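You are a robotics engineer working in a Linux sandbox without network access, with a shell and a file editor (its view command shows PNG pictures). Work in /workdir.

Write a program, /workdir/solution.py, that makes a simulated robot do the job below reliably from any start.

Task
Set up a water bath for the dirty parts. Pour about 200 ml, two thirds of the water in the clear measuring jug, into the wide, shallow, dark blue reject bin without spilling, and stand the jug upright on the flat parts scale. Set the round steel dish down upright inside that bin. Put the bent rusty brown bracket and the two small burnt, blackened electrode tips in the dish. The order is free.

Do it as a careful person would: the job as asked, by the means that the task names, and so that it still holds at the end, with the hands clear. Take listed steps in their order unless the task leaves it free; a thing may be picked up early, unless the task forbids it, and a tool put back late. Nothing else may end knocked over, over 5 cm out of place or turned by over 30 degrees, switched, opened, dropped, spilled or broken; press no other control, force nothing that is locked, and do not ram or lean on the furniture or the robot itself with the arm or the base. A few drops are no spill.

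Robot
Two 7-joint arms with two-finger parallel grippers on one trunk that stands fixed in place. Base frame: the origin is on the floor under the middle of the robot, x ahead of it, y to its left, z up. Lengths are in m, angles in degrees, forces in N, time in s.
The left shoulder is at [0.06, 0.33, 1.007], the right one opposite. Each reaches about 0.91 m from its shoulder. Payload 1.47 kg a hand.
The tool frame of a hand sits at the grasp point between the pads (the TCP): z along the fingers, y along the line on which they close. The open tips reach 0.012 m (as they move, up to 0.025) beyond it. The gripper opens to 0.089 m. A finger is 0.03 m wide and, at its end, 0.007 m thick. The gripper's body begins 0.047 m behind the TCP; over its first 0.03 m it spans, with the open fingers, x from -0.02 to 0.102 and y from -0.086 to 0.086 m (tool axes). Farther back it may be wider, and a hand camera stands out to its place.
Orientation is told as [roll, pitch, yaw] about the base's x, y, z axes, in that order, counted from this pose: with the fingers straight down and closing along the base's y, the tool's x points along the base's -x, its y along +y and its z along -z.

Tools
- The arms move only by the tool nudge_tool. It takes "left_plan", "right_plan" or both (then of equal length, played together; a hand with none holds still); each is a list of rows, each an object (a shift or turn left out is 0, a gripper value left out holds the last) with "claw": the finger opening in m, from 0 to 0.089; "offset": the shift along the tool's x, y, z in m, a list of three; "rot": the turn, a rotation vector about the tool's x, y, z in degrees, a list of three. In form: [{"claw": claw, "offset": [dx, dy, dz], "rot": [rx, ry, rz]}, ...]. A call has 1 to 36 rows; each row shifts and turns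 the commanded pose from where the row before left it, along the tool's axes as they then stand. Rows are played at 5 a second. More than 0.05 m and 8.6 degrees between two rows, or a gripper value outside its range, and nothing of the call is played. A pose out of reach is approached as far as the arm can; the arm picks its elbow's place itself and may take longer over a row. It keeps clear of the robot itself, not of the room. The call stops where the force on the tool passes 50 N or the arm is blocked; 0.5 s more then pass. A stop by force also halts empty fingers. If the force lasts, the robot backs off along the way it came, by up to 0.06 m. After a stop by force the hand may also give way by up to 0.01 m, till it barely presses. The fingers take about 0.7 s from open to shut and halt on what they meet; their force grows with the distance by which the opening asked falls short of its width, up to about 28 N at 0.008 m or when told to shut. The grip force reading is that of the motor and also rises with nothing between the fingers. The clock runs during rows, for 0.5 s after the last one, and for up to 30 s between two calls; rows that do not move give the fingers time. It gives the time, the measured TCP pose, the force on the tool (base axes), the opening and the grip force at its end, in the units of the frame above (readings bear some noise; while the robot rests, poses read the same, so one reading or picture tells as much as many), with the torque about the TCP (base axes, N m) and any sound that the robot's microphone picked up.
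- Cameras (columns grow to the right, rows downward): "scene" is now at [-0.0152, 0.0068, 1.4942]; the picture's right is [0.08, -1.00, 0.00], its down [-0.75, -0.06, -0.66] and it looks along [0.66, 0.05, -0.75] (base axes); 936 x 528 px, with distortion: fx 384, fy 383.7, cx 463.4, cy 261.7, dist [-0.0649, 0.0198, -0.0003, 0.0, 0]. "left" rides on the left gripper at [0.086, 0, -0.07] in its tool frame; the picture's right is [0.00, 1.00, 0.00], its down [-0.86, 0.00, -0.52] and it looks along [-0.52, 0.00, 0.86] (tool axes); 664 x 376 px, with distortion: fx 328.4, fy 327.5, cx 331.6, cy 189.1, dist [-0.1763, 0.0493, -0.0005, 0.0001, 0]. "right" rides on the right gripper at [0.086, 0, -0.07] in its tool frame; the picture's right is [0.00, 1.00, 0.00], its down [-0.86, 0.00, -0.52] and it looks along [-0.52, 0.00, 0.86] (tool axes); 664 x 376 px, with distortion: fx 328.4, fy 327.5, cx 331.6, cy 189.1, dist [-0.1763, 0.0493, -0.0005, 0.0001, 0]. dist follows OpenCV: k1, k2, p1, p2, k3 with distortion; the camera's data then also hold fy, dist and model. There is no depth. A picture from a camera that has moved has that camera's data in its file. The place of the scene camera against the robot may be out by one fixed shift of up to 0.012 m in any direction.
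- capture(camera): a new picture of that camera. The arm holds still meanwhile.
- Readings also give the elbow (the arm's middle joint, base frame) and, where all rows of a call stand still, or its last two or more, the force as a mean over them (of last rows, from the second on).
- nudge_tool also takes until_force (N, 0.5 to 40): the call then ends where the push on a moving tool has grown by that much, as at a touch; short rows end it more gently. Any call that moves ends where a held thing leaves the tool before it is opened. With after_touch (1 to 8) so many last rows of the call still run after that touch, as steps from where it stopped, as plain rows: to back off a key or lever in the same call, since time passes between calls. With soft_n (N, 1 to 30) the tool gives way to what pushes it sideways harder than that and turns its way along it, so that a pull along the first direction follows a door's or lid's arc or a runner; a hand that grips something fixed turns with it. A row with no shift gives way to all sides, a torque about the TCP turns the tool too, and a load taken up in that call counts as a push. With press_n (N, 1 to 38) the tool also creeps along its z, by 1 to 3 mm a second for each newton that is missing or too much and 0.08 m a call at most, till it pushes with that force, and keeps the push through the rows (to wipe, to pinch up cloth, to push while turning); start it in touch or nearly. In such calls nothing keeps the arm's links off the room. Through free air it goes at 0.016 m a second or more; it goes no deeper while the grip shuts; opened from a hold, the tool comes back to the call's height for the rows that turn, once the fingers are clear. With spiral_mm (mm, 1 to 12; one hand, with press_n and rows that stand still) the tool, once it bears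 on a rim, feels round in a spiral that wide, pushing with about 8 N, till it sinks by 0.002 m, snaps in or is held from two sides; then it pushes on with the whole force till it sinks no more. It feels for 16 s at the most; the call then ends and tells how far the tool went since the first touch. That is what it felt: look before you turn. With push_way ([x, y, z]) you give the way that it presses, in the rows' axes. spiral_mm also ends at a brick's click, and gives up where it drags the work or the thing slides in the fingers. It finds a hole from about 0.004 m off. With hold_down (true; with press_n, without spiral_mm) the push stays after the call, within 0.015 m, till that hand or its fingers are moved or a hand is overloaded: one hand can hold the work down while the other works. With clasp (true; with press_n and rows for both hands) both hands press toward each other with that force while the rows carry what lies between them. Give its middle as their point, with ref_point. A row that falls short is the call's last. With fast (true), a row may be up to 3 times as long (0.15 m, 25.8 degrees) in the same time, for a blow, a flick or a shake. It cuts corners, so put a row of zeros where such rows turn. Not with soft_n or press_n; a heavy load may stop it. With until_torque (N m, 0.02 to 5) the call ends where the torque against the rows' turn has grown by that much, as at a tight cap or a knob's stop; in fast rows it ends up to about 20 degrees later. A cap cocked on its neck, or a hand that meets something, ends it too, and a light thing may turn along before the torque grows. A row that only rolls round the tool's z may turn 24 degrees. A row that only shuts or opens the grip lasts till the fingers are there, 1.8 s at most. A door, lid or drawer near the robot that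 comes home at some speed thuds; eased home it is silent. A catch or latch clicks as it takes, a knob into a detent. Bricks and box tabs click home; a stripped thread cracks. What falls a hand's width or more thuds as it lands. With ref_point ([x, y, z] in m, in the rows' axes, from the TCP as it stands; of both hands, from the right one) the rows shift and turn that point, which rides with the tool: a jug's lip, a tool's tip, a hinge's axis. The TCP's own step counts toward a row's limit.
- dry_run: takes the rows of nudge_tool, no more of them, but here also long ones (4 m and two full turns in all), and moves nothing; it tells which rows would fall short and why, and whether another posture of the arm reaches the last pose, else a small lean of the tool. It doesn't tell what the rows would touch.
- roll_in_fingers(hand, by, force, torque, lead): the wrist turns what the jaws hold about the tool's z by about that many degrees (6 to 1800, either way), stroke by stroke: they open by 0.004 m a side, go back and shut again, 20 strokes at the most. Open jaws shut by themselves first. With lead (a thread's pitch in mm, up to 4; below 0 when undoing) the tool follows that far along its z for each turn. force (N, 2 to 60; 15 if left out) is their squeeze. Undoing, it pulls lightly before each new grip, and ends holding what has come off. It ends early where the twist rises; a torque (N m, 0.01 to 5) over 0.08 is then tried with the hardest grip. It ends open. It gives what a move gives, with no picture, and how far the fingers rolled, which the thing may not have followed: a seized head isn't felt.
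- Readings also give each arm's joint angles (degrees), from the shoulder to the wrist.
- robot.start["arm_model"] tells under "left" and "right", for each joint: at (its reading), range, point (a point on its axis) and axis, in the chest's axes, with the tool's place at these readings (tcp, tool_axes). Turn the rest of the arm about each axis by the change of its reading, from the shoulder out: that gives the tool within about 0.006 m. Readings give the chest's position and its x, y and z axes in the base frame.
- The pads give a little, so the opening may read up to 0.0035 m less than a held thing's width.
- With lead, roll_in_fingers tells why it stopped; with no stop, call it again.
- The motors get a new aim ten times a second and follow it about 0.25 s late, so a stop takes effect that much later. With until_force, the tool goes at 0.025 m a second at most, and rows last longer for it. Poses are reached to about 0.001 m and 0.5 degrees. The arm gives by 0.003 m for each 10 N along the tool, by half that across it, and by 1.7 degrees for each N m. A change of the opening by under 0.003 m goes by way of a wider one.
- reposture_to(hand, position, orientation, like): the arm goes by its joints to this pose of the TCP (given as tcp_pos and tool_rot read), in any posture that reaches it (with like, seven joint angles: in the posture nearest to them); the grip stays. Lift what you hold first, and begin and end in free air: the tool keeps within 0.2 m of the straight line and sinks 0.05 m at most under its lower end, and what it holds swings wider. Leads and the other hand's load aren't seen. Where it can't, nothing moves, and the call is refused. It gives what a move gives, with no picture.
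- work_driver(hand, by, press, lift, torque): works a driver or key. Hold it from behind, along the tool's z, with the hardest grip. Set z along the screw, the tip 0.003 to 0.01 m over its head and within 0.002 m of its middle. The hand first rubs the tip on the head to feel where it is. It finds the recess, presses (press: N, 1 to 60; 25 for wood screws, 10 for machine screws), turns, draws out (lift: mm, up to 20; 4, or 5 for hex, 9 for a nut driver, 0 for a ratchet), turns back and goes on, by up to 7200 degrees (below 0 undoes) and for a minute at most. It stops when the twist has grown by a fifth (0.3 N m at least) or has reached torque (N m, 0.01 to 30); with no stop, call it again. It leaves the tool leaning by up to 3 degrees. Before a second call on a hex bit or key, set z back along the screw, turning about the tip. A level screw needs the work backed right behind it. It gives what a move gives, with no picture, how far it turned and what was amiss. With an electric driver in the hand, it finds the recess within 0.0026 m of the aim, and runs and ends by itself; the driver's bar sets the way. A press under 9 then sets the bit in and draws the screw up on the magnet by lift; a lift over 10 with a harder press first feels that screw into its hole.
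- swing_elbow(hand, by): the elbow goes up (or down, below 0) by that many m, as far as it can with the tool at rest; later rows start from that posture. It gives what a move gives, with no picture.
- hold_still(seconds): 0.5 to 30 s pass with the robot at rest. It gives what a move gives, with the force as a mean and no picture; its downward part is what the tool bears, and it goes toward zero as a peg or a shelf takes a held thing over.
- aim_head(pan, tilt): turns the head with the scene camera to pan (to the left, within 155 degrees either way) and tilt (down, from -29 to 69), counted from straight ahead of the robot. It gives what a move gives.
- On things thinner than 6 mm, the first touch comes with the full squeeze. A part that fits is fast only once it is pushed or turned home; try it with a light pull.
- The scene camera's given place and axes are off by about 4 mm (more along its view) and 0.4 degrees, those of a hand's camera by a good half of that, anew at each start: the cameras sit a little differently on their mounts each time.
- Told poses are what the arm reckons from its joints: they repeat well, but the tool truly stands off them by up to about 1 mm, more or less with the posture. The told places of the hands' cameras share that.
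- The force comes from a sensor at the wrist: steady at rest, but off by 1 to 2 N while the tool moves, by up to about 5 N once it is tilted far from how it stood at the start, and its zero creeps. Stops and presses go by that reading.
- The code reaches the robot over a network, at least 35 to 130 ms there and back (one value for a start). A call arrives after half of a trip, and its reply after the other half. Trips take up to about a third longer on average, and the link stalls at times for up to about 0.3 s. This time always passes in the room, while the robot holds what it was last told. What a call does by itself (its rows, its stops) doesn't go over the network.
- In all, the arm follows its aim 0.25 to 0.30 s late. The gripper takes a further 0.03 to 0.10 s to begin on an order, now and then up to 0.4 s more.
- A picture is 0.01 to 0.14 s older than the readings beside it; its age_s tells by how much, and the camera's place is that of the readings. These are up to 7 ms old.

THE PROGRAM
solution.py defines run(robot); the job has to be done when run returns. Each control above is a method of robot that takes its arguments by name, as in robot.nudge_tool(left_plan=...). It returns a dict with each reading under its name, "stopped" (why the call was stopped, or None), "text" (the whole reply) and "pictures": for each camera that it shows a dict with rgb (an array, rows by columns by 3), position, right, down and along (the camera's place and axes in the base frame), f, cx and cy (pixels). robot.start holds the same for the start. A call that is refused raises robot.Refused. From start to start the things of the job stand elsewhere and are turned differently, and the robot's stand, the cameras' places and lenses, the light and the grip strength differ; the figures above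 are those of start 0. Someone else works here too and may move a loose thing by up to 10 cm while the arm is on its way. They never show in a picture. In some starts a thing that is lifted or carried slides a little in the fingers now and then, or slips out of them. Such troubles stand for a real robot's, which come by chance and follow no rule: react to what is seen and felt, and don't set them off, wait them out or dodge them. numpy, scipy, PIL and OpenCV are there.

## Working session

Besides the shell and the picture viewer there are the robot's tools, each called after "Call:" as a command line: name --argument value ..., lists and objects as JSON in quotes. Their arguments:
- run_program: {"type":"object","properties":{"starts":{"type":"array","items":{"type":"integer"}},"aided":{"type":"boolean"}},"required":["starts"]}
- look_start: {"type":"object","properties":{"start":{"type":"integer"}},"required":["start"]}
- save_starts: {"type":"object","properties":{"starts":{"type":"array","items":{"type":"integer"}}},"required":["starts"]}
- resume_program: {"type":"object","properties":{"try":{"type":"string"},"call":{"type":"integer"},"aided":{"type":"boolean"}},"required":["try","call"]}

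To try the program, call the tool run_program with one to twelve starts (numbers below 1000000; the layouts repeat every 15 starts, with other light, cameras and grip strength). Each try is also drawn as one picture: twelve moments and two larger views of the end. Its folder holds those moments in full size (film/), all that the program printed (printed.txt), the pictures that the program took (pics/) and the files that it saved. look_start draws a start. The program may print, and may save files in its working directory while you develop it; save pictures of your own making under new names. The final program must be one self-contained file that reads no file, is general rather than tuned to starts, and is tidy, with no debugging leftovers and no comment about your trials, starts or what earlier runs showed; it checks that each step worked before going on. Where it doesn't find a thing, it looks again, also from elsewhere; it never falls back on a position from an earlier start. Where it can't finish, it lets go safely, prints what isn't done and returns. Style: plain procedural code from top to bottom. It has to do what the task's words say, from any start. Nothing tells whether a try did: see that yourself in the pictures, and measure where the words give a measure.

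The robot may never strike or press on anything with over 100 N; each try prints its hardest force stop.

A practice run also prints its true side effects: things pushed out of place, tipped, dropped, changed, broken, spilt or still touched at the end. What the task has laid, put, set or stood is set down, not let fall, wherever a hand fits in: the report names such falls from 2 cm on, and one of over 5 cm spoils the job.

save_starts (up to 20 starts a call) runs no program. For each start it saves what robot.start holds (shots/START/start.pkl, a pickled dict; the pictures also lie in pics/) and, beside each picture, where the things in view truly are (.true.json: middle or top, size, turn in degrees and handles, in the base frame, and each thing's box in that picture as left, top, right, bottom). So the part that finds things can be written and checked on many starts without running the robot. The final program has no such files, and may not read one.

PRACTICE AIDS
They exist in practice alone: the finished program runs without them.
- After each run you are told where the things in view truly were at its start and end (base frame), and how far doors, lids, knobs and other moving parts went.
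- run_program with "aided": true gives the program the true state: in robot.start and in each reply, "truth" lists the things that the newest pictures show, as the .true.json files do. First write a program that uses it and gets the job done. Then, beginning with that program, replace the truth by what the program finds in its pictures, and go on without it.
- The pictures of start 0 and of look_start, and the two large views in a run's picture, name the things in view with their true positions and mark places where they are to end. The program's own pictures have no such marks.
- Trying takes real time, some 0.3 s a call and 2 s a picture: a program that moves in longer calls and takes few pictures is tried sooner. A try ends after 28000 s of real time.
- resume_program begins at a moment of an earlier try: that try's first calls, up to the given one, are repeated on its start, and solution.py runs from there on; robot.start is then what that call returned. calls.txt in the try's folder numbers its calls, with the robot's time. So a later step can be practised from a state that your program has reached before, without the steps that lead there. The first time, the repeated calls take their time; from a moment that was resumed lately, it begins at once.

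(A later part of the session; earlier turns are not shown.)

```bash
cd /workdir; ls; ls runs | tail -30; wc -l dev/p*.py; grep -n -B7 -A9 TROUBLE runs/013_start34/trace.txt | cut -c1-220
```

```text
dev
m.png
m0.png
m1.png
m2.png
m_hand.png
m_jug.png
m_scene.png
pics
runs
shots
solution.py
start0
004_start3
005_start11
006_start3
007_start10
008_start3
009_start13
010_start15
010_start16
010_start17
010_start19
010_start20
010_start21
011_start22
011_start23
012_start15
012_start22
012_start24
012_start25
012_start26
012_start27
012_start29
012_start31
013_start22
013_start27
013_start30
013_start32
013_start33
013_start34
013_start35
013_start36
   135 dev/p0_head.py
   104 dev/p0_old.py
   291 dev/p1_arm.py
   273 dev/p1_old.py
   264 dev/p2_see.py
    62 dev/p2_stub.py
   261 dev/p3_find.py
   391 dev/p3_job.py
   391 dev/p3_old.py
   378 dev/p4_job.py
    85 dev/p9_debug.py
    14 dev/pick.py
  2649 total
41-  79.4 look #11 scene bin_has_moved<outer
42-  79.4    refind bin True [ 0.63   0.226 -1.875] on bench err 63mm yaw -1 | 0.45@0 0.41@66 0.38@49 0.34@62 0.1s
43-  79.4    bin moved True
44-  79.4    plan pour into the bin: cost 0.14
45-  82.2 look #12 scene bin_has_moved<outer
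46-  82.2    refind bin True [ 0.685  0.222 -2.25 ] on bench err 8mm yaw -1 | 0.42@0 0.40@53 0.36@106 0.29@64 0.1s
47-  82.2    bin moved True
48:  82.2 !! TROUBLE Trouble('the bin does not stay in one place')
49-  95.4    move the force on the tool changed by as much as w off [0.    0.    0.009] tcp [ 0.663 -0.159  1.026] z [ 0.46  0.2  -0.86] gap 0.0076 F [0.5, 1.6, -1.5] q [14, 9, 2, 108, 7, 33, -4]
50- 104.3 look #13 right view_from<close_in
51- 104.3    refind scale True [ 0.709 -0.326  0.   ] on bench err 2mm yaw 0 | 0.59@0 0.34@8 0.30@49 0.24@106 0.1s
52- 109.9 look #14 right view_from<close_in
53- 109.9    refind bin True [ 0.691  0.222 -1.125] on bench err 5mm yaw -0 | 0.82@0 0.57@26 0.42@58 0.39@84 0.1s
54- 113.3 look #15 right view_from<close_in
55- 113.3    refind jug True [ 0.651 -0.102 15.649] on bench err 4mm yaw 5 | 0.71@0 0.21@13 0.20@13 0.17@14 0.0s
56- 119.5 look #16 right view_from<find_handle
57- 119.5    refind jug True [ 0.65  -0.102 15.649] on bench err 4mm yaw 5 | 0.63@0 0.19@15 0.17@14 0.13@27 0.0s
--
131- 296.8 look #32 left view_from<close_in
132- 296.8    refind dish True [0.615 0.47  0.   ] on bench err 5mm | 0.82@0 0.42@7 0.34@17 0.31@21 0.0s
133- 302.9    move  off [-0.  0. -0.] tcp [0.565 0.553 1.07 ] z [ 0.66  0.29 -0.69] gap 0.0888 F [-0.1, 0.0, 0.5] q [-23, -12, -1, 134, -1, 12, 0]
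134- 302.9 look #33 left view_from<close_in
135- 302.9    refind second tip True [0.642 0.583 0.   ] on bench err 2mm | 0.82@0 0.65@6 0.23@57 0.21@84 0.0s
136- 302.9    grip opening 0.046 clutter 0.00 0.3s
137- 302.9    plan take the second tip: cost 0.04
138: 304.9 !! TROUBLE Trouble('the left arm does not reach there')
139- 308.5    move  off [-0. -0. -0.] tcp [0.549 0.453 1.096] z [ 0.64  0.15 -0.76] gap 0.0888 F [-0.1, 0.5, 0.3] q [-13, -22, -1, 135, 0, 26, -1]
140- 308.5 look #34 left view_from<close_in
141- 308.5    refind dish True [0.615 0.47  0.   ] on bench err 5mm | 0.83@0 0.34@17 0.33@18 0.31@15 0.0s
142- 314.4    move  off [ 0.001 -0.     0.   ] tcp [0.567 0.55  1.07 ] z [ 0.66  0.29 -0.69] gap 0.0888 F [-0.1, -0.1, -0.2] q [-23, -12, -1, 134, -1, 12, 0]
143- 314.4 look #35 left view_from<close_in
144- 314.4    refind second tip True [0.642 0.583 0.   ] on bench err 2mm | 0.82@0 0.24@88 0.23@85 0.21@57 0.0s
145- 314.4    grip opening 0.046 clutter 0.00 0.3s
146- 314.4    plan take the second tip: cost 0.21
147- 325.1    move  off [-0.     0.001 -0.   ] tcp [0.642 0.582 0.995] z [ 0.02  0.17 -0.99] gap 0.0465 F [-0.5, -0.1, 0.6] q [-20, 29, -1, 75, -9, 72, 65]
```

```bash
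cd /workdir/dev; cat p0_head.py p1_arm.py
```

```text
"""Sets up a water bath for the dirty parts.

One hand takes the jug by its rim, pours two thirds of the water into the bin and stands the jug
on the scale. Then the bracket and the two tips are laid in the dish, and the dish is set into the
bin. Things are found by fitting their shapes to the camera pictures, and are looked at again
before each grasp and before anything is set down.

Poses are 4 x 4 matrices in the base frame, lengths are in metres and angles in degrees. The place
of a thing on the bench is (x, y, yaw).
"""
from itertools import chain, product
from types import SimpleNamespace

import cv2
import numpy as np
from PIL import Image, ImageDraw, ImageFont
from scipy.ndimage import maximum_filter
from scipy.spatial.transform import Rotation

HANDS = ("left", "right")
BENCH = 0.9
CLUTTER_HEIGHT = 0.2
TRAVEL_HEIGHT = BENCH + 0.28
REACH = 0.95
OPEN = 0.089
TRIES = 5

# The bin's x is its long axis, the jug's x points to its handle, the scale's x to its display.
BIN_BASE, BIN_HEIGHT, BIN_FLOOR = (0.149, 0.089), 0.1, 0.004
JUG_FOOT, JUG_RIM, JUG_HEIGHT, JUG_LIP, JUG_HANDLE = 0.05, 0.06, 0.145, 0.07, 0.096
DISH_FOOT, DISH_RIM, DISH_HEIGHT, DISH_FLOOR = 0.058, 0.074, 0.042, 0.014
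SCALE_HALF, SCALE_HEIGHT, SCALE_PAN = (0.11, 0.085), 0.018, -0.018
PART_SIZE = {"bracket": (0.09, 0.044, 0.022), "tip": (0.018, 0.018, 0.018)}
BRACKET_HAT = 0.048
JUG_GRAMS, FULL_ML, LEFT_ML, SPARE_ML = 160, 300, 100, 16

# The jug keeps all its water at the first tilt and a third of it at the last one.
READY_TILT, BRIM_TILT, POUR_TILT = 40, 55, 73.5
JUG_CARRY, DISH_CARRY = BIN_HEIGHT + 0.022, BIN_HEIGHT + 0.025
JUG_OPENING, DISH_OPENING = 0.036, 0.03

KINDS = {"bin": "bin", "scale": "scale", "jug": "jug", "dish": "dish",
         "bracket": "bracket", "first tip": "tip", "second tip": "tip"}
PARTS = ("bracket", "first tip", "second tip")

# The height of the point looked at, the camera's distance and its slant, for a close view of each kind.
CLOSE_VIEW = {"bin": (0.06, 0.36, 10), "scale": (0.02, 0.33, 10), "jug": (0.07, 0.28, 30),
              "dish": (0.03, 0.28, 10), "bracket": (0.01, 0.28, 25), "tip": (0.01, 0.28, 35)}
# How far the fingers open to let go of each kind.
RELEASE = {"jug": 0.03, "dish": 0.016, "bracket": 0.01, "tip": 0.008}


class Trouble(Exception):
    """A step did not work out, but may if it is tried again."""


class Missing(Trouble):
    """A thing was not found, though it was looked for everywhere."""


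# ---------------------------------------------------------------- poses

def shift(x=0.0, y=0.0, z=0.0):
    pose = np.eye(4)
    pose[:3, 3] = x, y, z
    return pose


def turn(axis, angle):
    pose = np.eye(4)
    pose[:3, :3] = cv2.Rodrigues(np.eye(3)["xyz".index(axis)] * np.radians(angle))[0]
    return pose


def standing(place, height=0.0):
    """The pose of a thing that stands at this place, so high above the bench."""
    return shift(place[0], place[1], BENCH + height) @ turn("z", place[2])


def place_of(pose):
    return np.array([pose[0, 3], pose[1, 3], bearing(pose[:3, 0])])


def pointing(lean):
    """A hand that points down, leant so that the fingers point towards its camera's side (+x)."""
    return turn("y", -lean) @ turn("x", 180)


def apply(pose, points):
    return np.asarray(points) @ pose[:3, :3].T + pose[:3, 3]


def bearing(vector):
    return np.degrees(np.arctan2(vector[1], vector[0]))


def heading(angle):
    return np.array([np.cos(np.radians(angle)), np.sin(np.radians(angle))])


def wrap(angle, period=360):
    return (angle + period / 2) % period - period / 2


def apart(a, b):
    return float(np.hypot(a[0] - b[0], a[1] - b[1]))


def turn_between(a, b):
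    """The rotation vector (degrees, in the axes of a) that turns pose a into pose b."""
    return Rotation.from_matrix(a[:3, :3].T @ b[:3, :3]).as_rotvec(degrees=True)


def unlike(a, b):
    """How far two poses are apart, with 10 degrees counted as 0.01 m."""
    return np.linalg.norm(a[:3, 3] - b[:3, 3]) + np.linalg.norm(turn_between(a, b)) / 1000


def swept(start, goal, yaw):
    """Poses that take a level thing from start straight to the point goal while it turns by yaw."""
    way = np.asarray(goal) - start[:3, 3]
    count = int(max(abs(yaw) / 20, np.linalg.norm(way) / 0.04)) + 1
    return [shift(*(way * k / count)) @ start @ turn("z", yaw * k / count) for k in range(1, count + 1)]


def block(xs, ys, zs, step):
    """Points that fill the box between these bounds."""
    axes = [np.linspace(low, high, int(np.ceil((high - low) / step)) + 1) for low, high in (xs, ys, zs)]
    return np.stack(np.meshgrid(*axes), -1).reshape(-1, 3)


def ring(radius, height, count=48):
    angles = np.linspace(0, 2 * np.pi, count, endpoint=False)
    return np.column_stack([radius * np.cos(angles), radius * np.sin(angles), np.full(count, height)])


# ---------------------------------------------------------------- the arms

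def tool_pose(bot, hand):
    pose = shift(*bot.now[hand + "_tcp_pos"])
    pose[:3, :3] = Rotation.from_euler("xyz", bot.now[hand + "_tool_rot"], degrees=True).as_matrix()
    return pose @ turn("y", 180)


def joints(bot, hand):
    return np.array(bot.now[hand + "_joint angles"], float)


def finger_gap(bot, hand):
    return bot.now[hand + "_finger_gap"]


def arm_of(start, hand):
    arm = SimpleNamespace(**{name: np.array(value, float) for name, value in start["arm_model"][hand].items()})
    arm.point += start["chest position"]
    arm.tcp += start["chest position"]
    arm.shoulder = arm.point[0]
    return arm


def forward(arm, angles):
    """The tool's pose, the joints' places and the joints' axes at these joint angles."""
    rotation, offset = np.eye(3), np.zeros(3)
    points, axes = np.empty((7, 3)), np.empty((7, 3))
    for k, change in enumerate(np.radians(angles - arm.at)):
        points[k], axes[k] = rotation @ arm.point[k] + offset, rotation @ arm.axis[k]
        rotation = rotation @ cv2.Rodrigues(arm.axis[k] * change)[0]
        offset = points[k] - rotation @ arm.point[k]
    pose = shift(*(rotation @ arm.tcp + offset))
    pose[:3, :3] = rotation @ arm.tool_axes.T
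    return pose, points, axes


def backbone(arm, angles):
    """The corners of the arm's middle line, from the shoulder to the gripper's body."""
    pose, points, axes = forward(arm, angles)
    upper, lower = (points[k] + axes[k] * (axes[k] @ (points[3] - points[k])) for k in (2, 4))
    return np.array([points[0], upper, points[3], lower, points[5], points[6], apply(pose, [0, 0, -0.15])])


def plain_posture(arm, pose):
    """A first guess at the joint angles for a pose: elbow up and the arm in an upright plane."""
    angles = np.array([arm.axis[0, 2] * bearing(apply(pose, [0, 0, -0.25]) - arm.shoulder), 0, 0, 90, 0, 90, 0])
    guess, _, axes = forward(arm, angles)
    rest = guess[:3, :3].T @ pose[:3, :3]
    roll = bearing([rest[0, 0] + rest[1, 1], rest[1, 0] - rest[0, 1]])
    angles[6] = np.clip(roll * np.sign(axes[6] @ guess[:3, 2]), -165, 165)
    return angles


def inverse(arm, pose, angles=None):
    """Joint angles near the given ones that reach the pose, or None."""
    angles = plain_posture(arm, pose) if angles is None else angles
    for _ in range(25):
        now, points, axes = forward(arm, angles)
        error = np.r_[pose[:3, 3] - now[:3, 3], 0.3 * cv2.Rodrigues(pose[:3, :3] @ now[:3, :3].T)[0].ravel()]
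        if np.linalg.norm(error) < 0.001:
            return angles
        jacobian = np.vstack([np.cross(axes, now[:3, 3] - points).T, 0.3 * axes.T])
        step = np.degrees(jacobian.T @ np.linalg.solve(jacobian @ jacobian.T + 3e-4 * np.eye(6), error))
        angles = np.clip(angles + step * min(1, 25 / np.abs(step).max()), arm.range[:, 0] + 3, arm.range[:, 1] - 3)
        angles[3] = max(angles[3], 28)
    return None


def strain(arm, angles):
    """Grows as the arm nears a joint's limit, full stretch, a full fold or a straight wrist."""
    margin = np.minimum(angles - arm.range[:, 0], arm.range[:, 1] - angles)
    excess = np.r_[(30 - margin) / 20, (58 - angles[3]) / 16, (angles[3] - 145) / 12, (25 - angles[5]) / 25,
                   (np.abs(angles[[2, 4]]) - (45, 100)) / 40]
    return float(np.sum(np.maximum(excess, 0) ** 2))


def stretch(arm, pose):
    """A quick measure of how far the arm has to stretch for a pose; it is 4 at its full length."""
    to_shoulder = arm.shoulder - apply(pose, [0, 0, -0.247])
    along = to_shoulder @ pose[:3, 2]
    across = np.sqrt(to_shoulder @ to_shoulder - along ** 2)
    return (max(0, np.hypot(along, across - 0.076) - 0.6) / 0.024) ** 2


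def follow(bot, hand, poses, angles=None):
    """Runs through poses in thought. Gives the last joint angles and the worst strain on the way."""
    arm, worst = bot.arms[hand], 0.0
    for pose in poses:
        angles = inverse(arm, pose, angles)
        if angles is None:
            return None, np.inf
        forearm = np.linspace(*backbone(arm, angles)[3:5], 8)
        worst = max(worst, strain(arm, angles) + max(0, 0.08 - clearance(obstacles(bot), forearm)) * 150)
    return angles, worst


def move(bot, hand, poses, speed=0.2, spin=40, gap=None, touch=None):
    """Takes the tool through the poses. Gives False if a touch or anything else stopped it."""
    now, rows = tool_pose(bot, hand), []
    for pose in poses:
        way, rotation = pose[:3, 3] - now[:3, 3], turn_between(now, pose)
        count = int(5 * max(np.linalg.norm(way) / speed, np.linalg.norm(rotation) / spin)) + 1
        for k in range(count):
            axes = now[:3, :3] @ cv2.Rodrigues(np.radians(rotation) * k / count)[0]
            rows.append({"offset": (axes.T @ way / count).tolist(), "rot": (rotation / count).tolist()})
        now = pose
    if gap is not None:
        rows[0]["claw"] = gap
    guard = {"until_force": touch} if touch else {}
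    for first in range(0, len(rows), 36):
        bot.now = bot.robot.nudge_tool(**{hand + "_plan": rows[first:first + 36]}, **guard)
        if bot.now["stopped"]:
            poses = poses[:np.argmin([unlike(pose, tool_pose(bot, hand)) for pose in poses])]
            break
    if bot.load:
        bot.load.trail += poses
    return not bot.now["stopped"]


def move_freely(bot, hand, poses, **options):
    """A move that has to arrive without meeting anything."""
    if not move(bot, hand, poses, **options):
        raise Trouble(f"the {hand} hand was {bot.now['stopped']}")
    if unlike(tool_pose(bot, hand), poses[-1]) > 0.015:
        raise Trouble(f"the {hand} hand fell short of its aim")


def set_fingers(bot, hand, gap):
    bot.now = bot.robot.nudge_tool(**{hand + "_plan": [{"claw": gap}]})


def lifted(bot, hand, pose, height):
    """The pose raised straight up at first, then also drawn in so that it stays within reach."""
    out = pose[:2, 3] - bot.arms[hand].shoulder[:2]
    distance = np.linalg.norm(out)
    pull = max(0, height - 0.07) * np.clip((distance - 0.5) * 4, 0, 0.8)
    return shift(*(-out / distance * pull), height) @ pose


def rise(bot, hand):
    now = tool_pose(bot, hand)
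    height = TRAVEL_HEIGHT - now[2, 3]
    if height > 0.01:
        move(bot, hand, [lifted(bot, hand, now, min(0.06, height / 2)), lifted(bot, hand, now, height)])


def swing(bot, hand, pose, angles, halvings=3):
    """Takes the arm by its joints to a pose in free air. A way that dips or is refused is gone in halves."""
    middle = (joints(bot, hand) + angles) / 2
    halfway = forward(bot.arms[hand], middle)[0]
    dip = max(0, min(tool_pose(bot, hand)[2, 3], pose[2, 3]) - halfway[2, 3])
    if dip < 0.025 or not halvings:
        orientation = Rotation.from_matrix((pose @ turn("y", 180))[:3, :3]).as_euler("xyz", degrees=True)
        try:
            bot.now = bot.robot.reposture_to(hand=hand, position=pose[:3, 3].tolist(),
                                             orientation=orientation.tolist(), like=angles.tolist())
            return
        except bot.robot.Refused:
            pass
    halfway = shift(z=dip) @ halfway
    middle = inverse(bot.arms[hand], halfway, middle)
    if middle is None or not halvings:
        raise Trouble(f"the {hand} arm finds no way")
    swing(bot, hand, halfway, middle, halvings - 1)
    swing(bot, hand, pose, angles, halvings - 1)


def travel(bot, hand, pose, gap):
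    """Takes the empty hand to a pose from above, with the arm in its plain posture. Low down it feels its way."""
    rise(bot, hand)
    top, low = (max(0, level - pose[2, 3]) for level in (TRAVEL_HEIGHT, BENCH + CLUTTER_HEIGHT))
    angles = inverse(bot.arms[hand], lifted(bot, hand, pose, top))
    if angles is None:
        raise Trouble(f"the {hand} arm does not reach there")
    swing(bot, hand, lifted(bot, hand, pose, top), angles)
    move_freely(bot, hand, [lifted(bot, hand, pose, low)], speed=0.15, gap=gap)
    if low:
        move_freely(bot, hand, [lifted(bot, hand, pose, min(0.06, low / 2)), pose], touch=8)


def parking_pose(bot, hand):
    """The arm is folded away to its own side, out of the head camera's view of the bench."""
    shoulder = bot.arms[hand].shoulder
    facing = 95 * np.sign(shoulder[1])
    return standing((*(shoulder[:2] + 0.3 * heading(facing)), facing), 0.4) @ pointing(0)


def is_parked(bot, hand):
    return unlike(tool_pose(bot, hand), parking_pose(bot, hand)) < 0.03


def park(bot, hand):
    if not is_parked(bot, hand):
        travel(bot, hand, parking_pose(bot, hand), OPEN)


def take_hand(bot, *places):
    """Picks the hand that is nearest to all these places and parks the other one."""
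    near, far = sorted(HANDS, key=lambda hand: max(apart(place, bot.arms[hand].shoulder) for place in places))
    park(bot, far)
    return near


# ---------------------------------------------------------------- room for the hand

def finger_reach(gap):
    """How far the finger tips stand out beyond the TCP at this opening."""
    return np.sqrt(0.055 ** 2 - ((gap - 0.018) / 2) ** 2) - 0.0296


def finger_points(gap):
    """Points of one finger, in the tool frame."""
    tip, half = finger_reach(gap), gap / 2
    return np.vstack([block((-0.015, 0.015), (half, half + 0.007), (tip - 0.012, tip), 0.0075),
                      block((-0.015, 0.015), (half, half + 0.012), (tip - 0.04, tip - 0.019), 0.012),
                      block((-0.015, 0.015), (half, half + 0.022), (tip - 0.058, tip - 0.046), 0.015),
                      block((-0.015, 0.015), (half + 0.02, half + 0.042), (tip - 0.1, tip - 0.072), 0.015)])


def hand_points(gap):
    """Points of both fingers, the gripper's body and its camera, in the tool frame."""
    return np.vstack([finger_points(gap), finger_points(gap) * (1, -1, 1),
                      block((-0.02, 0.02), (-0.04, 0.04), (-0.05, -0.05), 0.014),
                      block((-0.038, 0.038), (-0.05, 0.05), (-0.13, -0.08), 0.025),
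                      block((0.066, 0.102), (-0.018, 0.018), (-0.085, -0.05), 0.018)])


def part_points(kind):
    length, width, height = PART_SIZE[kind]
    if kind == "tip":
        return np.vstack([ring(width / 2, 0, 8), ring(width / 2, height, 8), [(0, 0, 0), (0, 0, height / 2)]])
    return np.vstack([block((-length / 2, length / 2), (-width / 2, width / 2), (0, 0), 0.011),
                      block((-BRACKET_HAT / 2, BRACKET_HAT / 2), (-width / 2, width / 2), (height, height), 0.011)])


def obstacles(bot, *but):
    """The known things, without the named ones and without what the hand carries."""
    carried = [bot.load.name] if bot.load else []
    return [thing for name, thing in bot.things.items() if name not in (*but, *carried) and thing.on not in carried]


def clearance(things, points):
    """The least distance from a set of points (or from each set) to the things; below zero inside one."""
    least = np.ones(points.shape[:-2])
    for thing in things:
        x, y, z = np.moveaxis(apply(np.linalg.inv(standing(thing.place, thing.height)), points), -1, 0)
        if thing.kind == "bin":
            beyond = np.maximum(np.abs(x) - BIN_BASE[0], np.abs(y) - BIN_BASE[1])
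            distance = np.maximum(np.abs(beyond - 0.013) - 0.013, z - BIN_HEIGHT)
        elif thing.kind == "dish":
            wall = DISH_FOOT + (DISH_RIM - DISH_FOOT) * np.minimum(z / DISH_HEIGHT, 1)
            distance = np.maximum(np.abs(np.hypot(x, y) - wall) - 0.001, z - DISH_HEIGHT)
        elif thing.kind == "jug":
            handle = np.maximum(np.abs(x - 0.075) - 0.028, np.abs(y) - 0.012)
            distance = np.maximum(np.minimum(np.hypot(x, y) - JUG_RIM, handle), z - JUG_HEIGHT)
        elif thing.kind == "scale":
            distance = np.max([np.abs(x) - SCALE_HALF[0], np.abs(y) - SCALE_HALF[1], z - SCALE_HEIGHT], 0)
        elif thing.kind == "tip":
            distance = np.maximum(np.hypot(x, y) - PART_SIZE["tip"][0] / 2, z - PART_SIZE["tip"][2])
        else:
            length, width, height = PART_SIZE["bracket"]
            top = np.where(np.abs(x) < BRACKET_HAT / 2 + 0.003, height, 0.007)
            distance = np.max([np.abs(x) - length / 2, np.abs(y) - width / 2, z - top], 0)
        least = np.minimum(least, distance.min(-1))
    return least


def crowding(room, wanted):
    """The cost of having less room than wanted; it is 3 where no room is left."""
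    return 3 * np.maximum(0, 1 - room / wanted) ** 2


def cheapest(options, finish, most=80):
    """Picks from options (cost, ...) the one that is cheapest once finish has added its dearer costs."""
    least, best = 20, None
    for cost, *option in sorted(options, key=lambda option: option[0])[:most]:
        if cost >= least - 0.05:
            break
        extra, result = finish(*option)
        if cost + extra < least:
            least, best = cost + extra, result
    return (np.inf, None) if best is None else (least, best)


def chosen(plan, aim):
    if plan[1] is None:
        raise Trouble(f"there is no way to {aim}")
    return plan[1]
```

```bash
cd /workdir/dev; cat p2_see.py p3_find.py
```

```text
# ---------------------------------------------------------------- pictures

CELL = 0.01
SPACE = np.moveaxis(np.mgrid[-0.3:1.15:CELL, -1.2:1.2:CELL, BENCH + CELL / 2:BENCH + CLUTTER_HEIGHT:CELL], 0, -1)


def project(view, points):
    """The pixels of points, and how many pixels a metre makes there (NaN behind the camera)."""
    local = ((points - view.position) @ view.axes).astype(np.float32)
    depth = np.where(local[..., 2:] > 0.02, local[..., 2:], np.nan)
    flat = local[..., :2] / depth
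    square = np.minimum(flat[..., :1] ** 2 + flat[..., 1:] ** 2, 4)
    return flat * (1 + square * (view.lens[0] + square * view.lens[1])) * view.focal + view.centre, view.focal[0] / depth


def sample(image, pixels):
    """The image's values at rows of pixels; NaN outside it."""
    return cv2.remap(image, np.nan_to_num(pixels, nan=-9), None, cv2.INTER_LINEAR, borderValue=np.nan)


def robot_mask(bot, view, shape):
    """The pixels that the arms and the fingers cover."""
    mask, ball = np.zeros(shape, np.uint8), np.vstack([ring(np.sqrt(1 - z * z), z, 12) for z in np.linspace(-1, 1, 7)])
    for hand in HANDS:
        tool, corners = tool_pose(bot, hand), backbone(bot.arms[hand], joints(bot, hand))
        bodies = [np.vstack([a + 0.055 * ball, b + 0.055 * ball]) for a, b in zip(corners, corners[1:])]
        finger = finger_points(finger_gap(bot, hand))
        for body in bodies + [apply(tool, finger), apply(tool, finger * (1, -1, 1))]:
            pixels = project(view, body)[0]
            pixels = np.clip(pixels[np.isfinite(pixels[:, 0])], -9000, 9000).astype(np.int32)
            if len(pixels):
                cv2.fillConvexPoly(mask, cv2.convexHull(pixels), 1)
    return cv2.dilate(mask, np.ones((9, 9), np.uint8)) > 0


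def develop(bot, camera, picture):
    """Turns a picture into maps of its lightness and its tints, all measured against the bench's."""
    view = SimpleNamespace(position=np.array(picture["position"]), lens=np.float32(picture["dist"]), found={},
                           axes=np.column_stack([picture["right"], picture["down"], picture["along"]]),
                           focal=np.float32([picture["f"], picture["fy"]]), centre=np.float32([picture["cx"], picture["cy"]]))
    rgb = cv2.GaussianBlur(np.float32(picture["rgb"]), (0, 0), 0.7)
    logs = np.log(rgb + 8)
    light, tint = logs.mean(2), logs[..., [0, 2]] - logs[..., [1]]
    view.hidden = robot_mask(bot, view, light.shape)
    plain = (np.abs(tint).max(2) < 0.25) & (rgb.max(2) < 240) & ~view.hidden
    plain &= light >= np.percentile(light[plain], 40)
    bot.casts[camera].append(np.median(tint[plain], 0))
    tint = (tint - np.median(bot.casts[camera], 0)) * np.clip((252 - rgb.max(2, keepdims=True)) / 12, 0, 1)
    view.light, view.red, view.blue = light - np.median(light[plain]), tint[..., 0], tint[..., 1]
    bench = (np.abs(view.red) < 0.04) & (np.abs(view.blue - 0.015) < 0.04) & (view.light > -0.7) & ~view.hidden
    view.bench = np.float32(cv2.erode(cv2.medianBlur(np.uint8(bench), 5), np.ones((7, 7), np.uint8)))
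    return view


def carve(bot, view):
    """Strikes off the space over the bench that a picture shows to be free, with bare bench or the bin behind it.

    What is left counts as clutter where it stands on the bench or juts out from something that does."""
    backdrop = view.bench + cv2.erode(np.float32((view.blue - view.red > 0.2) & ~view.hidden), np.ones((7, 7)))
    bot.unseen &= ~(sample(backdrop, project(view, SPACE.reshape(len(SPACE), -1, 3))[0]) > 0.5).reshape(bot.unseen.shape)
    footed = np.logical_and.accumulate(bot.unseen, axis=2)
    bot.clutter = bot.unseen & maximum_filter(footed, (7, 7, 3))


def look(bot, camera):
    view = develop(bot, camera, bot.robot.capture(camera=camera)["pictures"][camera])
    carve(bot, view)
    bot.views = bot.views[:3] + bot.views[3:][-40:] + [view]
    return view


def clutter(bot, points):
    """The cost of the points that may lie in something other than the known things."""
    cells = np.round((points - SPACE[0, 0, 0]) / CELL).astype(int)
    inside = np.all((cells >= 0) & (cells < bot.clutter.shape), 1)
    hits = points[inside][bot.clutter[tuple(cells[inside].T)]]
    return min(4, 0.4 * np.sqrt(np.sum(clearance(bot.things.values(), hits[:, None]) > 0.025)))


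# ---------------------------------------------------------------- finding things

CUES = {
    "light": lambda view: view.light / 0.06,
    "dark": lambda view: -view.light / 0.35,
    "blue": lambda view: np.clip(view.blue - view.red, 0.08, 0.3) / 0.1,
    "rust": lambda view: np.clip(view.red - np.abs(view.blue + 0.6 * view.red) - 0.14, -0.07, 0.12) / 0.07,
    "copper": lambda view: np.clip(view.red, 0.04, 0.25) / 0.05,
    "steel": lambda view: np.clip(-view.blue, -0.01, 0.04) / 0.025,
    "water": lambda view: np.clip(-view.red - np.abs(view.blue - 0.01) / 2, 0.005, 0.06) / 0.025,
    "display": lambda view: np.clip(-np.maximum(view.red, view.blue), 0.015, 0.06) / 0.02,
    "plastic": lambda view: -view.red / 0.012,
    "print": lambda view: view.red / 0.015,
    "bare": lambda view: 3 * view.bench - 1,
}


def path(corners, step):
    """Points along a polyline."""
    corners = np.array(corners, float)
    pieces = [np.linspace(a, b, int(np.ceil(np.linalg.norm(b - a) / step)), endpoint=False)
              for a, b in zip(corners, corners[1:])]
    return np.vstack(pieces + [corners[-1:]])


def oblong(half_x, half_y, height, step, middle=0.0):
    return path([(middle + x * half_x, y * half_y, height) for x, y in ((1, -1), (1, 1), (-1, 1), (-1, -1), (1, -1))], step)


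def circle(radius, height, count=36):
    return ring(radius, height, count)[np.r_[:count, 0]]


def graduation(height):
    radius = JUG_FOOT + (JUG_RIM - JUG_FOOT) * height / JUG_HEIGHT
    return np.array([(*(radius * heading(angle)), height) for angle in np.linspace(-112, -76, 9)])


def shape(step, yaws, least, *lines):
    """A thing's looks: the steps of its search, the least scores that count (from afar, close up) and its lines.

    A line is (weight, style, cue, points). The style tells what the cue does there: an "edge" changes
    across the line, a "step" falls from the inside of a loop outwards, a "fill" is high on the line,
    and a number stands for a ridge of that width."""
    return SimpleNamespace(step=step, yaws=np.array(yaws, float), least=least, lines=lines)


def jug_shape(millilitres):
    level = 0.003 + millilitres / 8300
    return shape(0.012, [0], (0.3, 0.33),
                 (2, "step", "water", circle(0.05 + level / 20, level)), (1, "step", "water", circle(0.048, 0.003)),
                 (1, "edge", "light", circle(0.05 + level / 20, level)), (1, "step", "plastic", circle(0.061, 0.142)))


SHAPES = {
    "bin": shape(0.024, range(0, 180, 12), (0.42, 0.45),
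                 (2, "step", "blue", oblong(0.176, 0.116, 0.094, 0.02)),
                 (1, "edge", "light", oblong(0.162, 0.102, BIN_HEIGHT, 0.025)),
                 (1, "edge", "light", oblong(*BIN_BASE, BIN_FLOOR, 0.025))),
    "scale": shape(0.016, range(0, 360, 12), (0.5, 0.38),
                   (2, "edge", "light", oblong(0.109, 0.084, SCALE_HEIGHT, 0.025)),
                   (1, "step", "steel", oblong(0.109, 0.084, SCALE_HEIGHT, 0.04)),
                   (1, "step", "display", oblong(0.012, 0.029, SCALE_HEIGHT, 0.015, 0.087))),
    "dish": shape(0.008, [0], (0.42, 0.46),
                  (2, "edge", "light", circle(DISH_RIM, DISH_HEIGHT)), (1, "step", "steel", circle(0.075, DISH_HEIGHT)),
                  (1, "edge", "light", circle(0.0625, 0.009))),
    "bracket": shape(0.01, range(0, 180, 20), (0.15, 0.38),
                     (2, "step", "rust", oblong(0.045, 0.022, 0.002, 0.012)),
                     (1, "step", "rust", oblong(BRACKET_HAT / 2, 0.022, 0.022, 0.016)),
                     (1, "fill", "rust", oblong(0.034, 0.011, 0.012, 0.012))),
    "tip": shape(0.004, [0], (0.22, 0.34),
                 (2, "step", "dark", circle(0.009, 0.018, 12)), (1, "edge", "light", circle(0.009, 0.018, 12)),
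                 (1, "step", "dark", circle(0.008, 0.001, 12)), (1, "step", "copper", circle(0.008, 0.001, 12)),
                 (2, "fill", "bare", circle(0.032, 0.009, 16))),
}
LAID_TIP = shape(0.003, [0], (0.45, 0.45),
                 (1, "step", "dark", circle(0.009, 0.018, 16)), (2, "edge", "light", circle(0.009, 0.018, 16)))
HANDLE = shape(0, range(0, 360, 4), (0.2, 0.2),
               (2, 0.034, "plastic", path([(0.066, 0, 0.13), (0.092, 0, 0.118), (0.095, 0, 0.035)], 0.006)),
               *[(0.5, 0.012, "print", graduation(height)) for height in (0.0645, 0.093, 0.119)])


def line_response(image, style, pixels, scale, blur):
    """How well the image shows each piece of a line, from -1 to 1; NaN where it is out of sight."""
    middle, along = (pixels[:, 1:] + pixels[:, :-1]) / 2, pixels[:, 1:] - pixels[:, :-1]
    if style == "fill":
        return np.tanh(sample(image, middle))
    width = blur if isinstance(style, str) else style / 2
    along *= np.maximum(scale[:, 1:] * width, 1.5) / (np.hypot(along[..., :1], along[..., 1:]) + 1e-6)
    outward = along[..., ::-1] * np.float32([-1, 1])
    inner, outer = sample(image, middle - outward), sample(image, middle + outward)
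    if style == "step":
        return np.tanh(inner - outer)
    if style == "edge":
        across, lengthwise = (inner - outer) ** 2, (sample(image, middle + along) - sample(image, middle - along)) ** 2
        return (across - lengthwise) / (across + lengthwise + 1)
    centre = sample(image, middle)
    return np.tanh(np.maximum(0, centre - np.maximum(inner, outer)))


def match(views, looks, poses, blur):
    """How well the pictures show a thing at each of these poses, give or take blur."""
    total, seen = np.zeros((2, len(poses)))
    for view, (weight, style, cue, points) in product(views, looks.lines):
        distance = np.median(np.linalg.norm(poses[:, :3, 3] - view.position, axis=1))
        image = cv2.GaussianBlur(np.float32(CUES[cue](view)), (0, 0), max(0.5, blur * view.focal[0] / distance / 2))
        image[view.hidden] = np.nan
        for first in range(0, len(poses), 10000):
            some = slice(first, first + 10000)
            placed = points @ poses[some, :3, :3].transpose(0, 2, 1) + poses[some, None, :3, 3]
            response = line_response(image, style, *project(view, placed), blur)
            total[some] += weight * np.nan_to_num(response).mean(1)
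            seen[some] += weight * np.isfinite(response).mean(1)
    whole = len(views) * sum(line[0] for line in looks.lines)
    return total / (0.6 * seen + 0.4 * whole)


def standing_all(places, height):
    poses = np.tile(shift(z=BENCH + height), (len(places), 1, 1))
    poses[:, :2, 3], poses[:, :2, 0], poses[:, :2, 1] = places[:, :2], heading(places[:, 2]).T, heading(places[:, 2] + 90).T
    return poses


def search(views, looks, spots, height=0.0, count=4):
    """Tries a thing on all spots and refines the best fits. Gives them as (score, place), best first."""
    places = np.column_stack([np.repeat(spots, len(looks.yaws), 0), np.tile(looks.yaws, len(spots))])
    scores, starts = match(views, looks, standing_all(places, height), 0.7 * looks.step), []
    for _ in range(count):
        starts.append(places[scores.argmax()])
        scores[np.hypot(*(places - starts[-1])[:, :2].T) < 3 * looks.step] = -1
    places, step = np.array(starts), looks.step
    turns = np.linspace(-1, 1, 5) * np.diff(looks.yaws[:2]) / step if len(looks.yaws) > 1 else [0]
    nudges = np.array(list(product(np.linspace(-1, 1, 5), np.linspace(-1, 1, 5), turns)))
    while step > 0.0012:
        trials = places[:, None] + nudges * step
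        step /= 2
        scores = match(views, looks, standing_all(trials.reshape(-1, 3), height), max(step, 0.002)).reshape(count, -1)
        places = trials[range(count), scores.argmax(1)]
    return sorted(zip(scores.max(1), places), key=lambda fit: -fit[0])


def spots_around(centre, radius, step):
    spots = block((-radius, radius), (-radius, radius), (0, 0), step)[:, :2]
    return spots[np.hypot(*spots.T) <= radius] + centre[:2]


def spots_in_view(bot, view, step):
    """The spots within the arms' reach that a picture takes in."""
    spots = spots_around(np.zeros(2), REACH + 0.4, step)
    reach = np.min([np.hypot(*(spots - arm.shoulder[:2]).T) for arm in bot.arms.values()], 0)
    pixels = project(view, np.insert(spots, 2, BENCH, 1))[0]
    inside = np.all((pixels > 0) & (pixels < view.light.shape[::-1]), 1)
    return spots[inside & (reach < REACH) & (reach > 0.25) & (spots[:, 0] > -0.2)]


def tip_doubt(view, place, height):
    """How far a fit falls short of a small dark thing that stands by itself and has some copper in it."""
    middle, scale = project(view, apply(standing(place, height), [0, 0, 0.009]))
    disc = np.float32(middle + scale * spots_around(np.zeros(2), 0.013, 0.001)[None])
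    rays = np.float32([middle + scale * ring(radius, 0, 24)[:, :2] for radius in np.arange(0.012, 0.027, 0.002)])
    around, red = np.nan_to_num(sample(view.light, rays), nan=-1), sample(view.red, disc)
    ground = max(np.percentile(around, 70), -0.6)
    alone = np.any((around > ground - 0.25) & (sample(view.red, rays) < 0.08), 0).mean()
    dark = np.mean(sample(view.light, disc) < ground - 0.4)
    copper = np.nan_to_num(np.minimum(red, 2.2 * red + sample(view.blue, disc))).max()
    return 1 - alone + (dark < 0.22) + np.interp(copper, (0.07, 0.14), (0.42, 0))


def read_display(view, scale):
    """The three digits that the scale shows, as a number; None if they cannot be made out."""
    def sharpened(image, blur):
        return cv2.GaussianBlur(image, (0, 0), blur) - cv2.GaussianBlur(image, (0, 0), 4)

    x, y = np.mgrid[0.073:0.101:0.0005, -0.032:0.032:0.0005]
    pixels = project(view, apply(standing(scale.place), np.dstack([x, y, np.full_like(x, SCALE_HEIGHT)])))[0]
    display, fits = sharpened(np.nan_to_num(sample(np.float32(view.light + view.red), pixels)), 0.5), []
    for digit in "0123456789":
        glyph = Image.new("L", (66, 74), 255)
        ImageDraw.Draw(glyph).text((33, 37), digit, 0, ImageFont.load_default(38), anchor="mm", stroke_width=1)
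        fits.append(cv2.matchTemplate(display, sharpened(np.float32(glyph), 2)[21:54, 22:44], cv2.TM_CCOEFF_NORMED))
    cells = np.array([np.array(fits)[:, :, left:left + 30].reshape(10, -1) for left in (0, 23, 46)])
    best = cells[:, :, cells.max(1).sum(0).argmax()]
    return int(best.argmax(1) @ (100, 10, 1)) if best[:2].max(1).min() > 0.62 else None


# ---------------------------------------------------------------- keeping track of things

def support(bot, kind, place):
    """What a thing of this kind stands in or on at this place, and how high above the bench that is."""
    dish, tub, scale = (bot.things.get(name) for name in ("dish", "bin", "scale"))
    if dish and kind in PART_SIZE and apart(place, dish.place) < DISH_FOOT + 0.006:
        return "dish", dish.height + DISH_FLOOR
    for thing, half, height in (tub, BIN_BASE, BIN_FLOOR), (scale, SCALE_HALF, SCALE_HEIGHT):
        if thing and kind not in ("bin", "scale"):
            if np.all(np.abs((np.linalg.inv(standing(thing.place)) @ standing(place))[:2, 3]) < half):
                return thing.kind, height
    return "bench", 0.0


def note(bot, name, place):
    """Notes where a thing stands; what is in it or on it goes along."""
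    thing = bot.things.setdefault(name, SimpleNamespace(kind=KINDS[name], place=place))
    change = standing(place) @ np.linalg.inv(standing(thing.place))
    thing.place = np.array(place)
    thing.on, thing.height = support(bot, thing.kind, place)
    for other, rider in bot.things.items():
        if rider.on == name:
            note(bot, other, place_of(change @ standing(rider.place)))


def looks_of(bot, kind, on="bench"):
    if kind == "jug":
        return jug_shape(bot.water)
    return LAID_TIP if kind == "tip" and on == "dish" else SHAPES[kind]


def is_twin(bot, name, place, radius):
    """Whether the other thing of the same kind is known to be about there."""
    return any(other != name and thing.kind == KINDS[name] and apart(place, thing.place) < radius
               for other, thing in bot.things.items())


def doubted(fits, view, height):
    """Fits of a tip, marked down as far as they could be something else, best first."""
    return sorted(((score - tip_doubt(view, place, height), place) for score, place in fits), key=lambda fit: -fit[0])


def refind(bot, name, views, radius=0.13, lenience=0.0):
    """Fits a known thing to the pictures within radius of its place. Gives whether it was seen."""
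    thing = bot.things[name]
    for _ in range(2):
        looks, height = looks_of(bot, thing.kind, thing.on), thing.height
        fits = search(views, looks, spots_around(thing.place, radius, looks.step), height, 6)
        if looks is SHAPES["tip"] and radius > 0.04:
            fits = doubted(fits, views[-1], height)
        places = [place for score, place in fits if score > looks.least[1] - lenience
                  and apart(place, thing.place) < radius + 0.005 and not is_twin(bot, name, place, 0.012)]
        if not places:
            return False
        period = 360 if thing.kind == "scale" else 180
        turned = wrap(places[0][2] - thing.place[2], period) if len(looks.yaws) > 1 else 0
        note(bot, name, np.r_[places[0][:2], thing.place[2] + turned])
        if thing.height == height:
            break
    return True


def sightings(bot, name, views):
    """The places where the pictures seem to show the thing, picture by picture, as (score, place)."""
    kind, looks = KINDS[name], looks_of(bot, KINDS[name])
    for view in views:
        if kind not in view.found:
            spots = spots_in_view(bot, view, looks.step)
            fits = search([view], looks, spots, 0, 10) if len(spots) else []
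            fits = doubted(fits, view, 0) if kind == "tip" else fits
            view.found[kind] = [(score, place) for score, place in fits if score > looks.least[0]]
        yield from (fit for fit in view.found[kind] if not is_twin(bot, name, fit[1], 0.03))


def view_from(bot, hand, place, height, distance, slant, side=0):
    """Takes a picture of a point from this far, slanting from the upright and to one side if it can."""
    arm, body = bot.arms[hand], hand_points(OPEN)
    outward = bearing(np.asarray(place[:2]) - arm.shoulder[:2])
    options = []
    for tilt, share, farther in product(range(slant - 20, slant + 31, 5), (1, 0.5, 0) if side else (1,), (1, 1.3, 1.7)):
        camera = standing((*place[:2], outward + side * share), height) @ pointing(tilt) @ shift(z=-distance * farther)
        pose = camera @ turn("y", 31) @ shift(-0.086, 0, 0.07)
        options.append((abs(tilt - slant) / 15 + (1 - share) * abs(side) / 30 + 5 * (farther - 1) + stretch(arm, pose)
                        + crowding(clearance(obstacles(bot), apply(pose, body)), 0.04), pose))
    plan = cheapest(options, lambda pose: (follow(bot, hand, [pose])[1] + clutter(bot, apply(pose, body)), pose))
    travel(bot, hand, chosen(plan, "get a close view"), OPEN)
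    return look(bot, hand)


def look_around(bot):
    """Pictures of the whole bench from the head, with the arms out of the way."""
    for hand in HANDS:
        park(bot, hand)
    for pan in (-25, 15, 50):
        bot.now = bot.robot.aim_head(pan=pan, tilt=42)
        yield look(bot, "scene")


def look_closer(bot):
    """Pictures of the bench from the hands, which also show what the arms and the bin hide from the head."""
    for hand, angle in (("left", 70), ("left", 35), ("left", 0), ("right", 0), ("right", -35), ("right", -70)):
        spot = bot.arms[hand].shoulder[:2] + 0.6 * heading(angle)
        yield view_from(bot, take_hand(bot, spot), spot, 0, 0.45, 25)


def survey(bot):
    views = list(look_around(bot))
    for name in KINDS:
        fits = list(sightings(bot, name, views))
        if fits:
            note(bot, name, max(fits, key=lambda fit: fit[0])[1])


def close_in(bot, name, partners):
    """Looks closely at where a thing is thought to be and follows it up. Gives the hand that saw it, or None."""
    thing, sides = bot.things[name], [0, 60]
    for _ in range(5):
        place = thing.place
        hand = take_hand(bot, place, *(bot.things[other].place for other in partners if other in bot.things))
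        if not sides or apart(place, bot.arms[hand].shoulder) > REACH + 0.1:
            return None
        if not refind(bot, name, [view_from(bot, hand, place, *CLOSE_VIEW[thing.kind], sides[0])]):
            del sides[0]
        elif apart(place, thing.place) < 0.035:
            return hand


def locate(bot, name, *partners):
    """Gets a close look at a thing, searching for it if need be.

    It looks with the hand that is best placed for the thing and its partners, and gives that hand."""
    known, tried = [(1, bot.things[name].place)] if name in bot.things else [], []
    for _, place in chain(known, sightings(bot, name, chain(bot.views[::-1], look_around(bot), look_closer(bot)))):
        if all(apart(place, other) > 0.03 for other in tried):
            tried.append(place)
            note(bot, name, place)
            hand = close_in(bot, name, partners)
            if hand:
                return hand
            del bot.things[name]
    raise Missing(f"the {name} is nowhere to be seen")


def find_handle(bot, hand):
    """Finds which way the jug faces, from its handle and its graduation, seen from several sides."""
    jug, views = bot.things["jug"], bot.views[-1:]
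    for side in (45, -45, 80, -80):
        views.append(view_from(bot, hand, jug.place, *CLOSE_VIEW["jug"], side))
        before = jug.place
        if not refind(bot, "jug", views[-1:]) or apart(before, jug.place) > 0.015:
            raise Trouble("the jug is no longer where it was")
        refind(bot, "jug", views, 0.015)
        places = np.column_stack([np.tile(jug.place[:2], (len(HANDLE.yaws), 1)), HANDLE.yaws])
        scores = match(views, HANDLE, standing_all(places, jug.height), 0.003)
        rivals = scores[np.abs(wrap(HANDLE.yaws - HANDLE.yaws[scores.argmax()])) > 25]
        if len(views) > 2 and scores.max() > max(HANDLE.least[1], 1.4 * rivals.max()):
            return note(bot, "jug", places[scores.argmax()])
    raise Trouble("the jug's handle cannot be made out")


def bin_has_moved(bot, hand):
    """Looks at the bin with the head, and past what the hand holds, and notes any new place."""
    before = bot.things["bin"].place
    bot.now = bot.robot.aim_head(pan=bearing(before), tilt=42)
    seen = refind(bot, "bin", [look(bot, "scene")], lenience=0.15)
    if apart(before, bot.things["bin"].place) < 0.03 and abs(before[2] - bot.things["bin"].place[2]) < 5:
        note(bot, "bin", before)
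    if bot.load.name == "dish" or not seen:
        seen |= refind(bot, "bin", [look(bot, hand)], 0.03 if seen else 0.13, lenience=0.17)
    if not seen:
        raise Trouble("the bin is out of sight")
    return unlike(standing(before), standing(bot.things["bin"].place)) > 0.015


# ---------------------------------------------------------------- taking and setting down

def shunned(bot, pose):
    """The cost of a grip that is like one that has failed."""
    return 2 * sum(unlike(pose, miss) < 0.03 for miss in bot.misses)


def grasp(bot, hand, name, grip, opening, gaps, slide=0.0):
    """Takes a thing with the tool at grip (in the thing's frame), after a last look from just above it.

    The last stretch, slide, goes along the fingers; gaps are the bounds of the opening with a good hold."""
    thing = bot.things[name]
    planned = thing.place
    bot.misses.append(standing(planned, thing.height) @ grip)
    travel(bot, hand, shift(z=0.065) @ bot.misses[-1], opening)
    for _ in range(3):
        before = thing.place
        if not refind(bot, name, [look(bot, hand)], 0.03, 0.05) or unlike(standing(planned), standing(thing.place)) > 0.025:
            raise Trouble(f"the {name} is no longer where it was")
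        if apart(before, thing.place) < 0.004:
            break
        bot.now = bot.robot.hold_still(seconds=1)
    pose = standing(thing.place, thing.height) @ grip
    entry = pose @ shift(z=-slide)
    move(bot, hand, [shift(z=0.06 - slide) @ entry, entry, pose], touch=4)
    if unlike(tool_pose(bot, hand), pose) < 0.007:
        set_fingers(bot, hand, 0.0)
        if gaps[0] < finger_gap(bot, hand) < gaps[1]:
            grip = np.linalg.inv(standing(thing.place, thing.height)) @ tool_pose(bot, hand)
            bot.load = SimpleNamespace(name=name, hand=hand, grip=grip, opening=opening, slide=slide, trail=[pose])
            del bot.misses[-1]
            return
        set_fingers(bot, hand, opening)
    move(bot, hand, [shift(z=0.06 - slide) @ entry], speed=0.06)
    raise Trouble(f"the fingers got no hold of the {name}")


def held_pose(bot):
    return tool_pose(bot, bot.load.hand) @ np.linalg.inv(bot.load.grip)


def check_hold(bot):
    if finger_gap(bot, bot.load.hand) < 0.001:
        raise Trouble(f"the {bot.load.name} has slipped out of the fingers")


def release(bot):
    """Opens the fingers a little, notes where the thing now stands and draws the hand away."""
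    load, hand = bot.load, bot.load.hand
    note(bot, load.name, place_of(held_pose(bot)))
    bot.load = None
    set_fingers(bot, hand, min(OPEN, finger_gap(bot, hand) + RELEASE[KINDS[load.name]]))
    back = tool_pose(bot, hand) @ shift(z=-load.slide)
    move(bot, hand, [back, shift(z=0.065) @ back], speed=0.06)


def set_down(bot, goal):
    """Lowers what is held until it touches down, which has to be about at the tool's pose goal, and lets go."""
    hand = bot.load.hand
    check_hold(bot)
    move_freely(bot, hand, [shift(z=tool_pose(bot, hand)[2, 3] - goal[2, 3]) @ goal], speed=0.1)
    mark = len(bot.load.trail)
    for _ in range(2):
        move(bot, hand, [shift(z=-0.008) @ goal], speed=0.025, touch=3)
        check_hold(bot)
        if tool_pose(bot, hand)[2, 3] - goal[2, 3] < 0.021:
            return release(bot)
    del bot.load.trail[mark:]
    bot.misses.append(goal)
    raise Trouble(f"something is in the way under the {bot.load.name}")


def let_go(bot):
    """After trouble: takes what is still held back the way it came, and sets it down where it stood."""
    if not bot.load:
        return
    hand, (home, *trail) = bot.load.hand, bot.load.trail
    bot.now = bot.robot.hold_still(seconds=1)
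    if finger_gap(bot, hand) > 0.001:
        way = [pose for pose in trail[::-1] if pose[2, 3] > home[2, 3] + 0.03]
        if not way or move(bot, hand, way + [shift(z=0.03) @ home], speed=0.1, spin=20):
            move(bot, hand, [shift(z=-0.008) @ home], speed=0.025, touch=3)
        elif finger_gap(bot, hand) > 0.001:
            move(bot, hand, [shift(z=-0.3) @ tool_pose(bot, hand)], speed=0.025, touch=3)
    release(bot)
```

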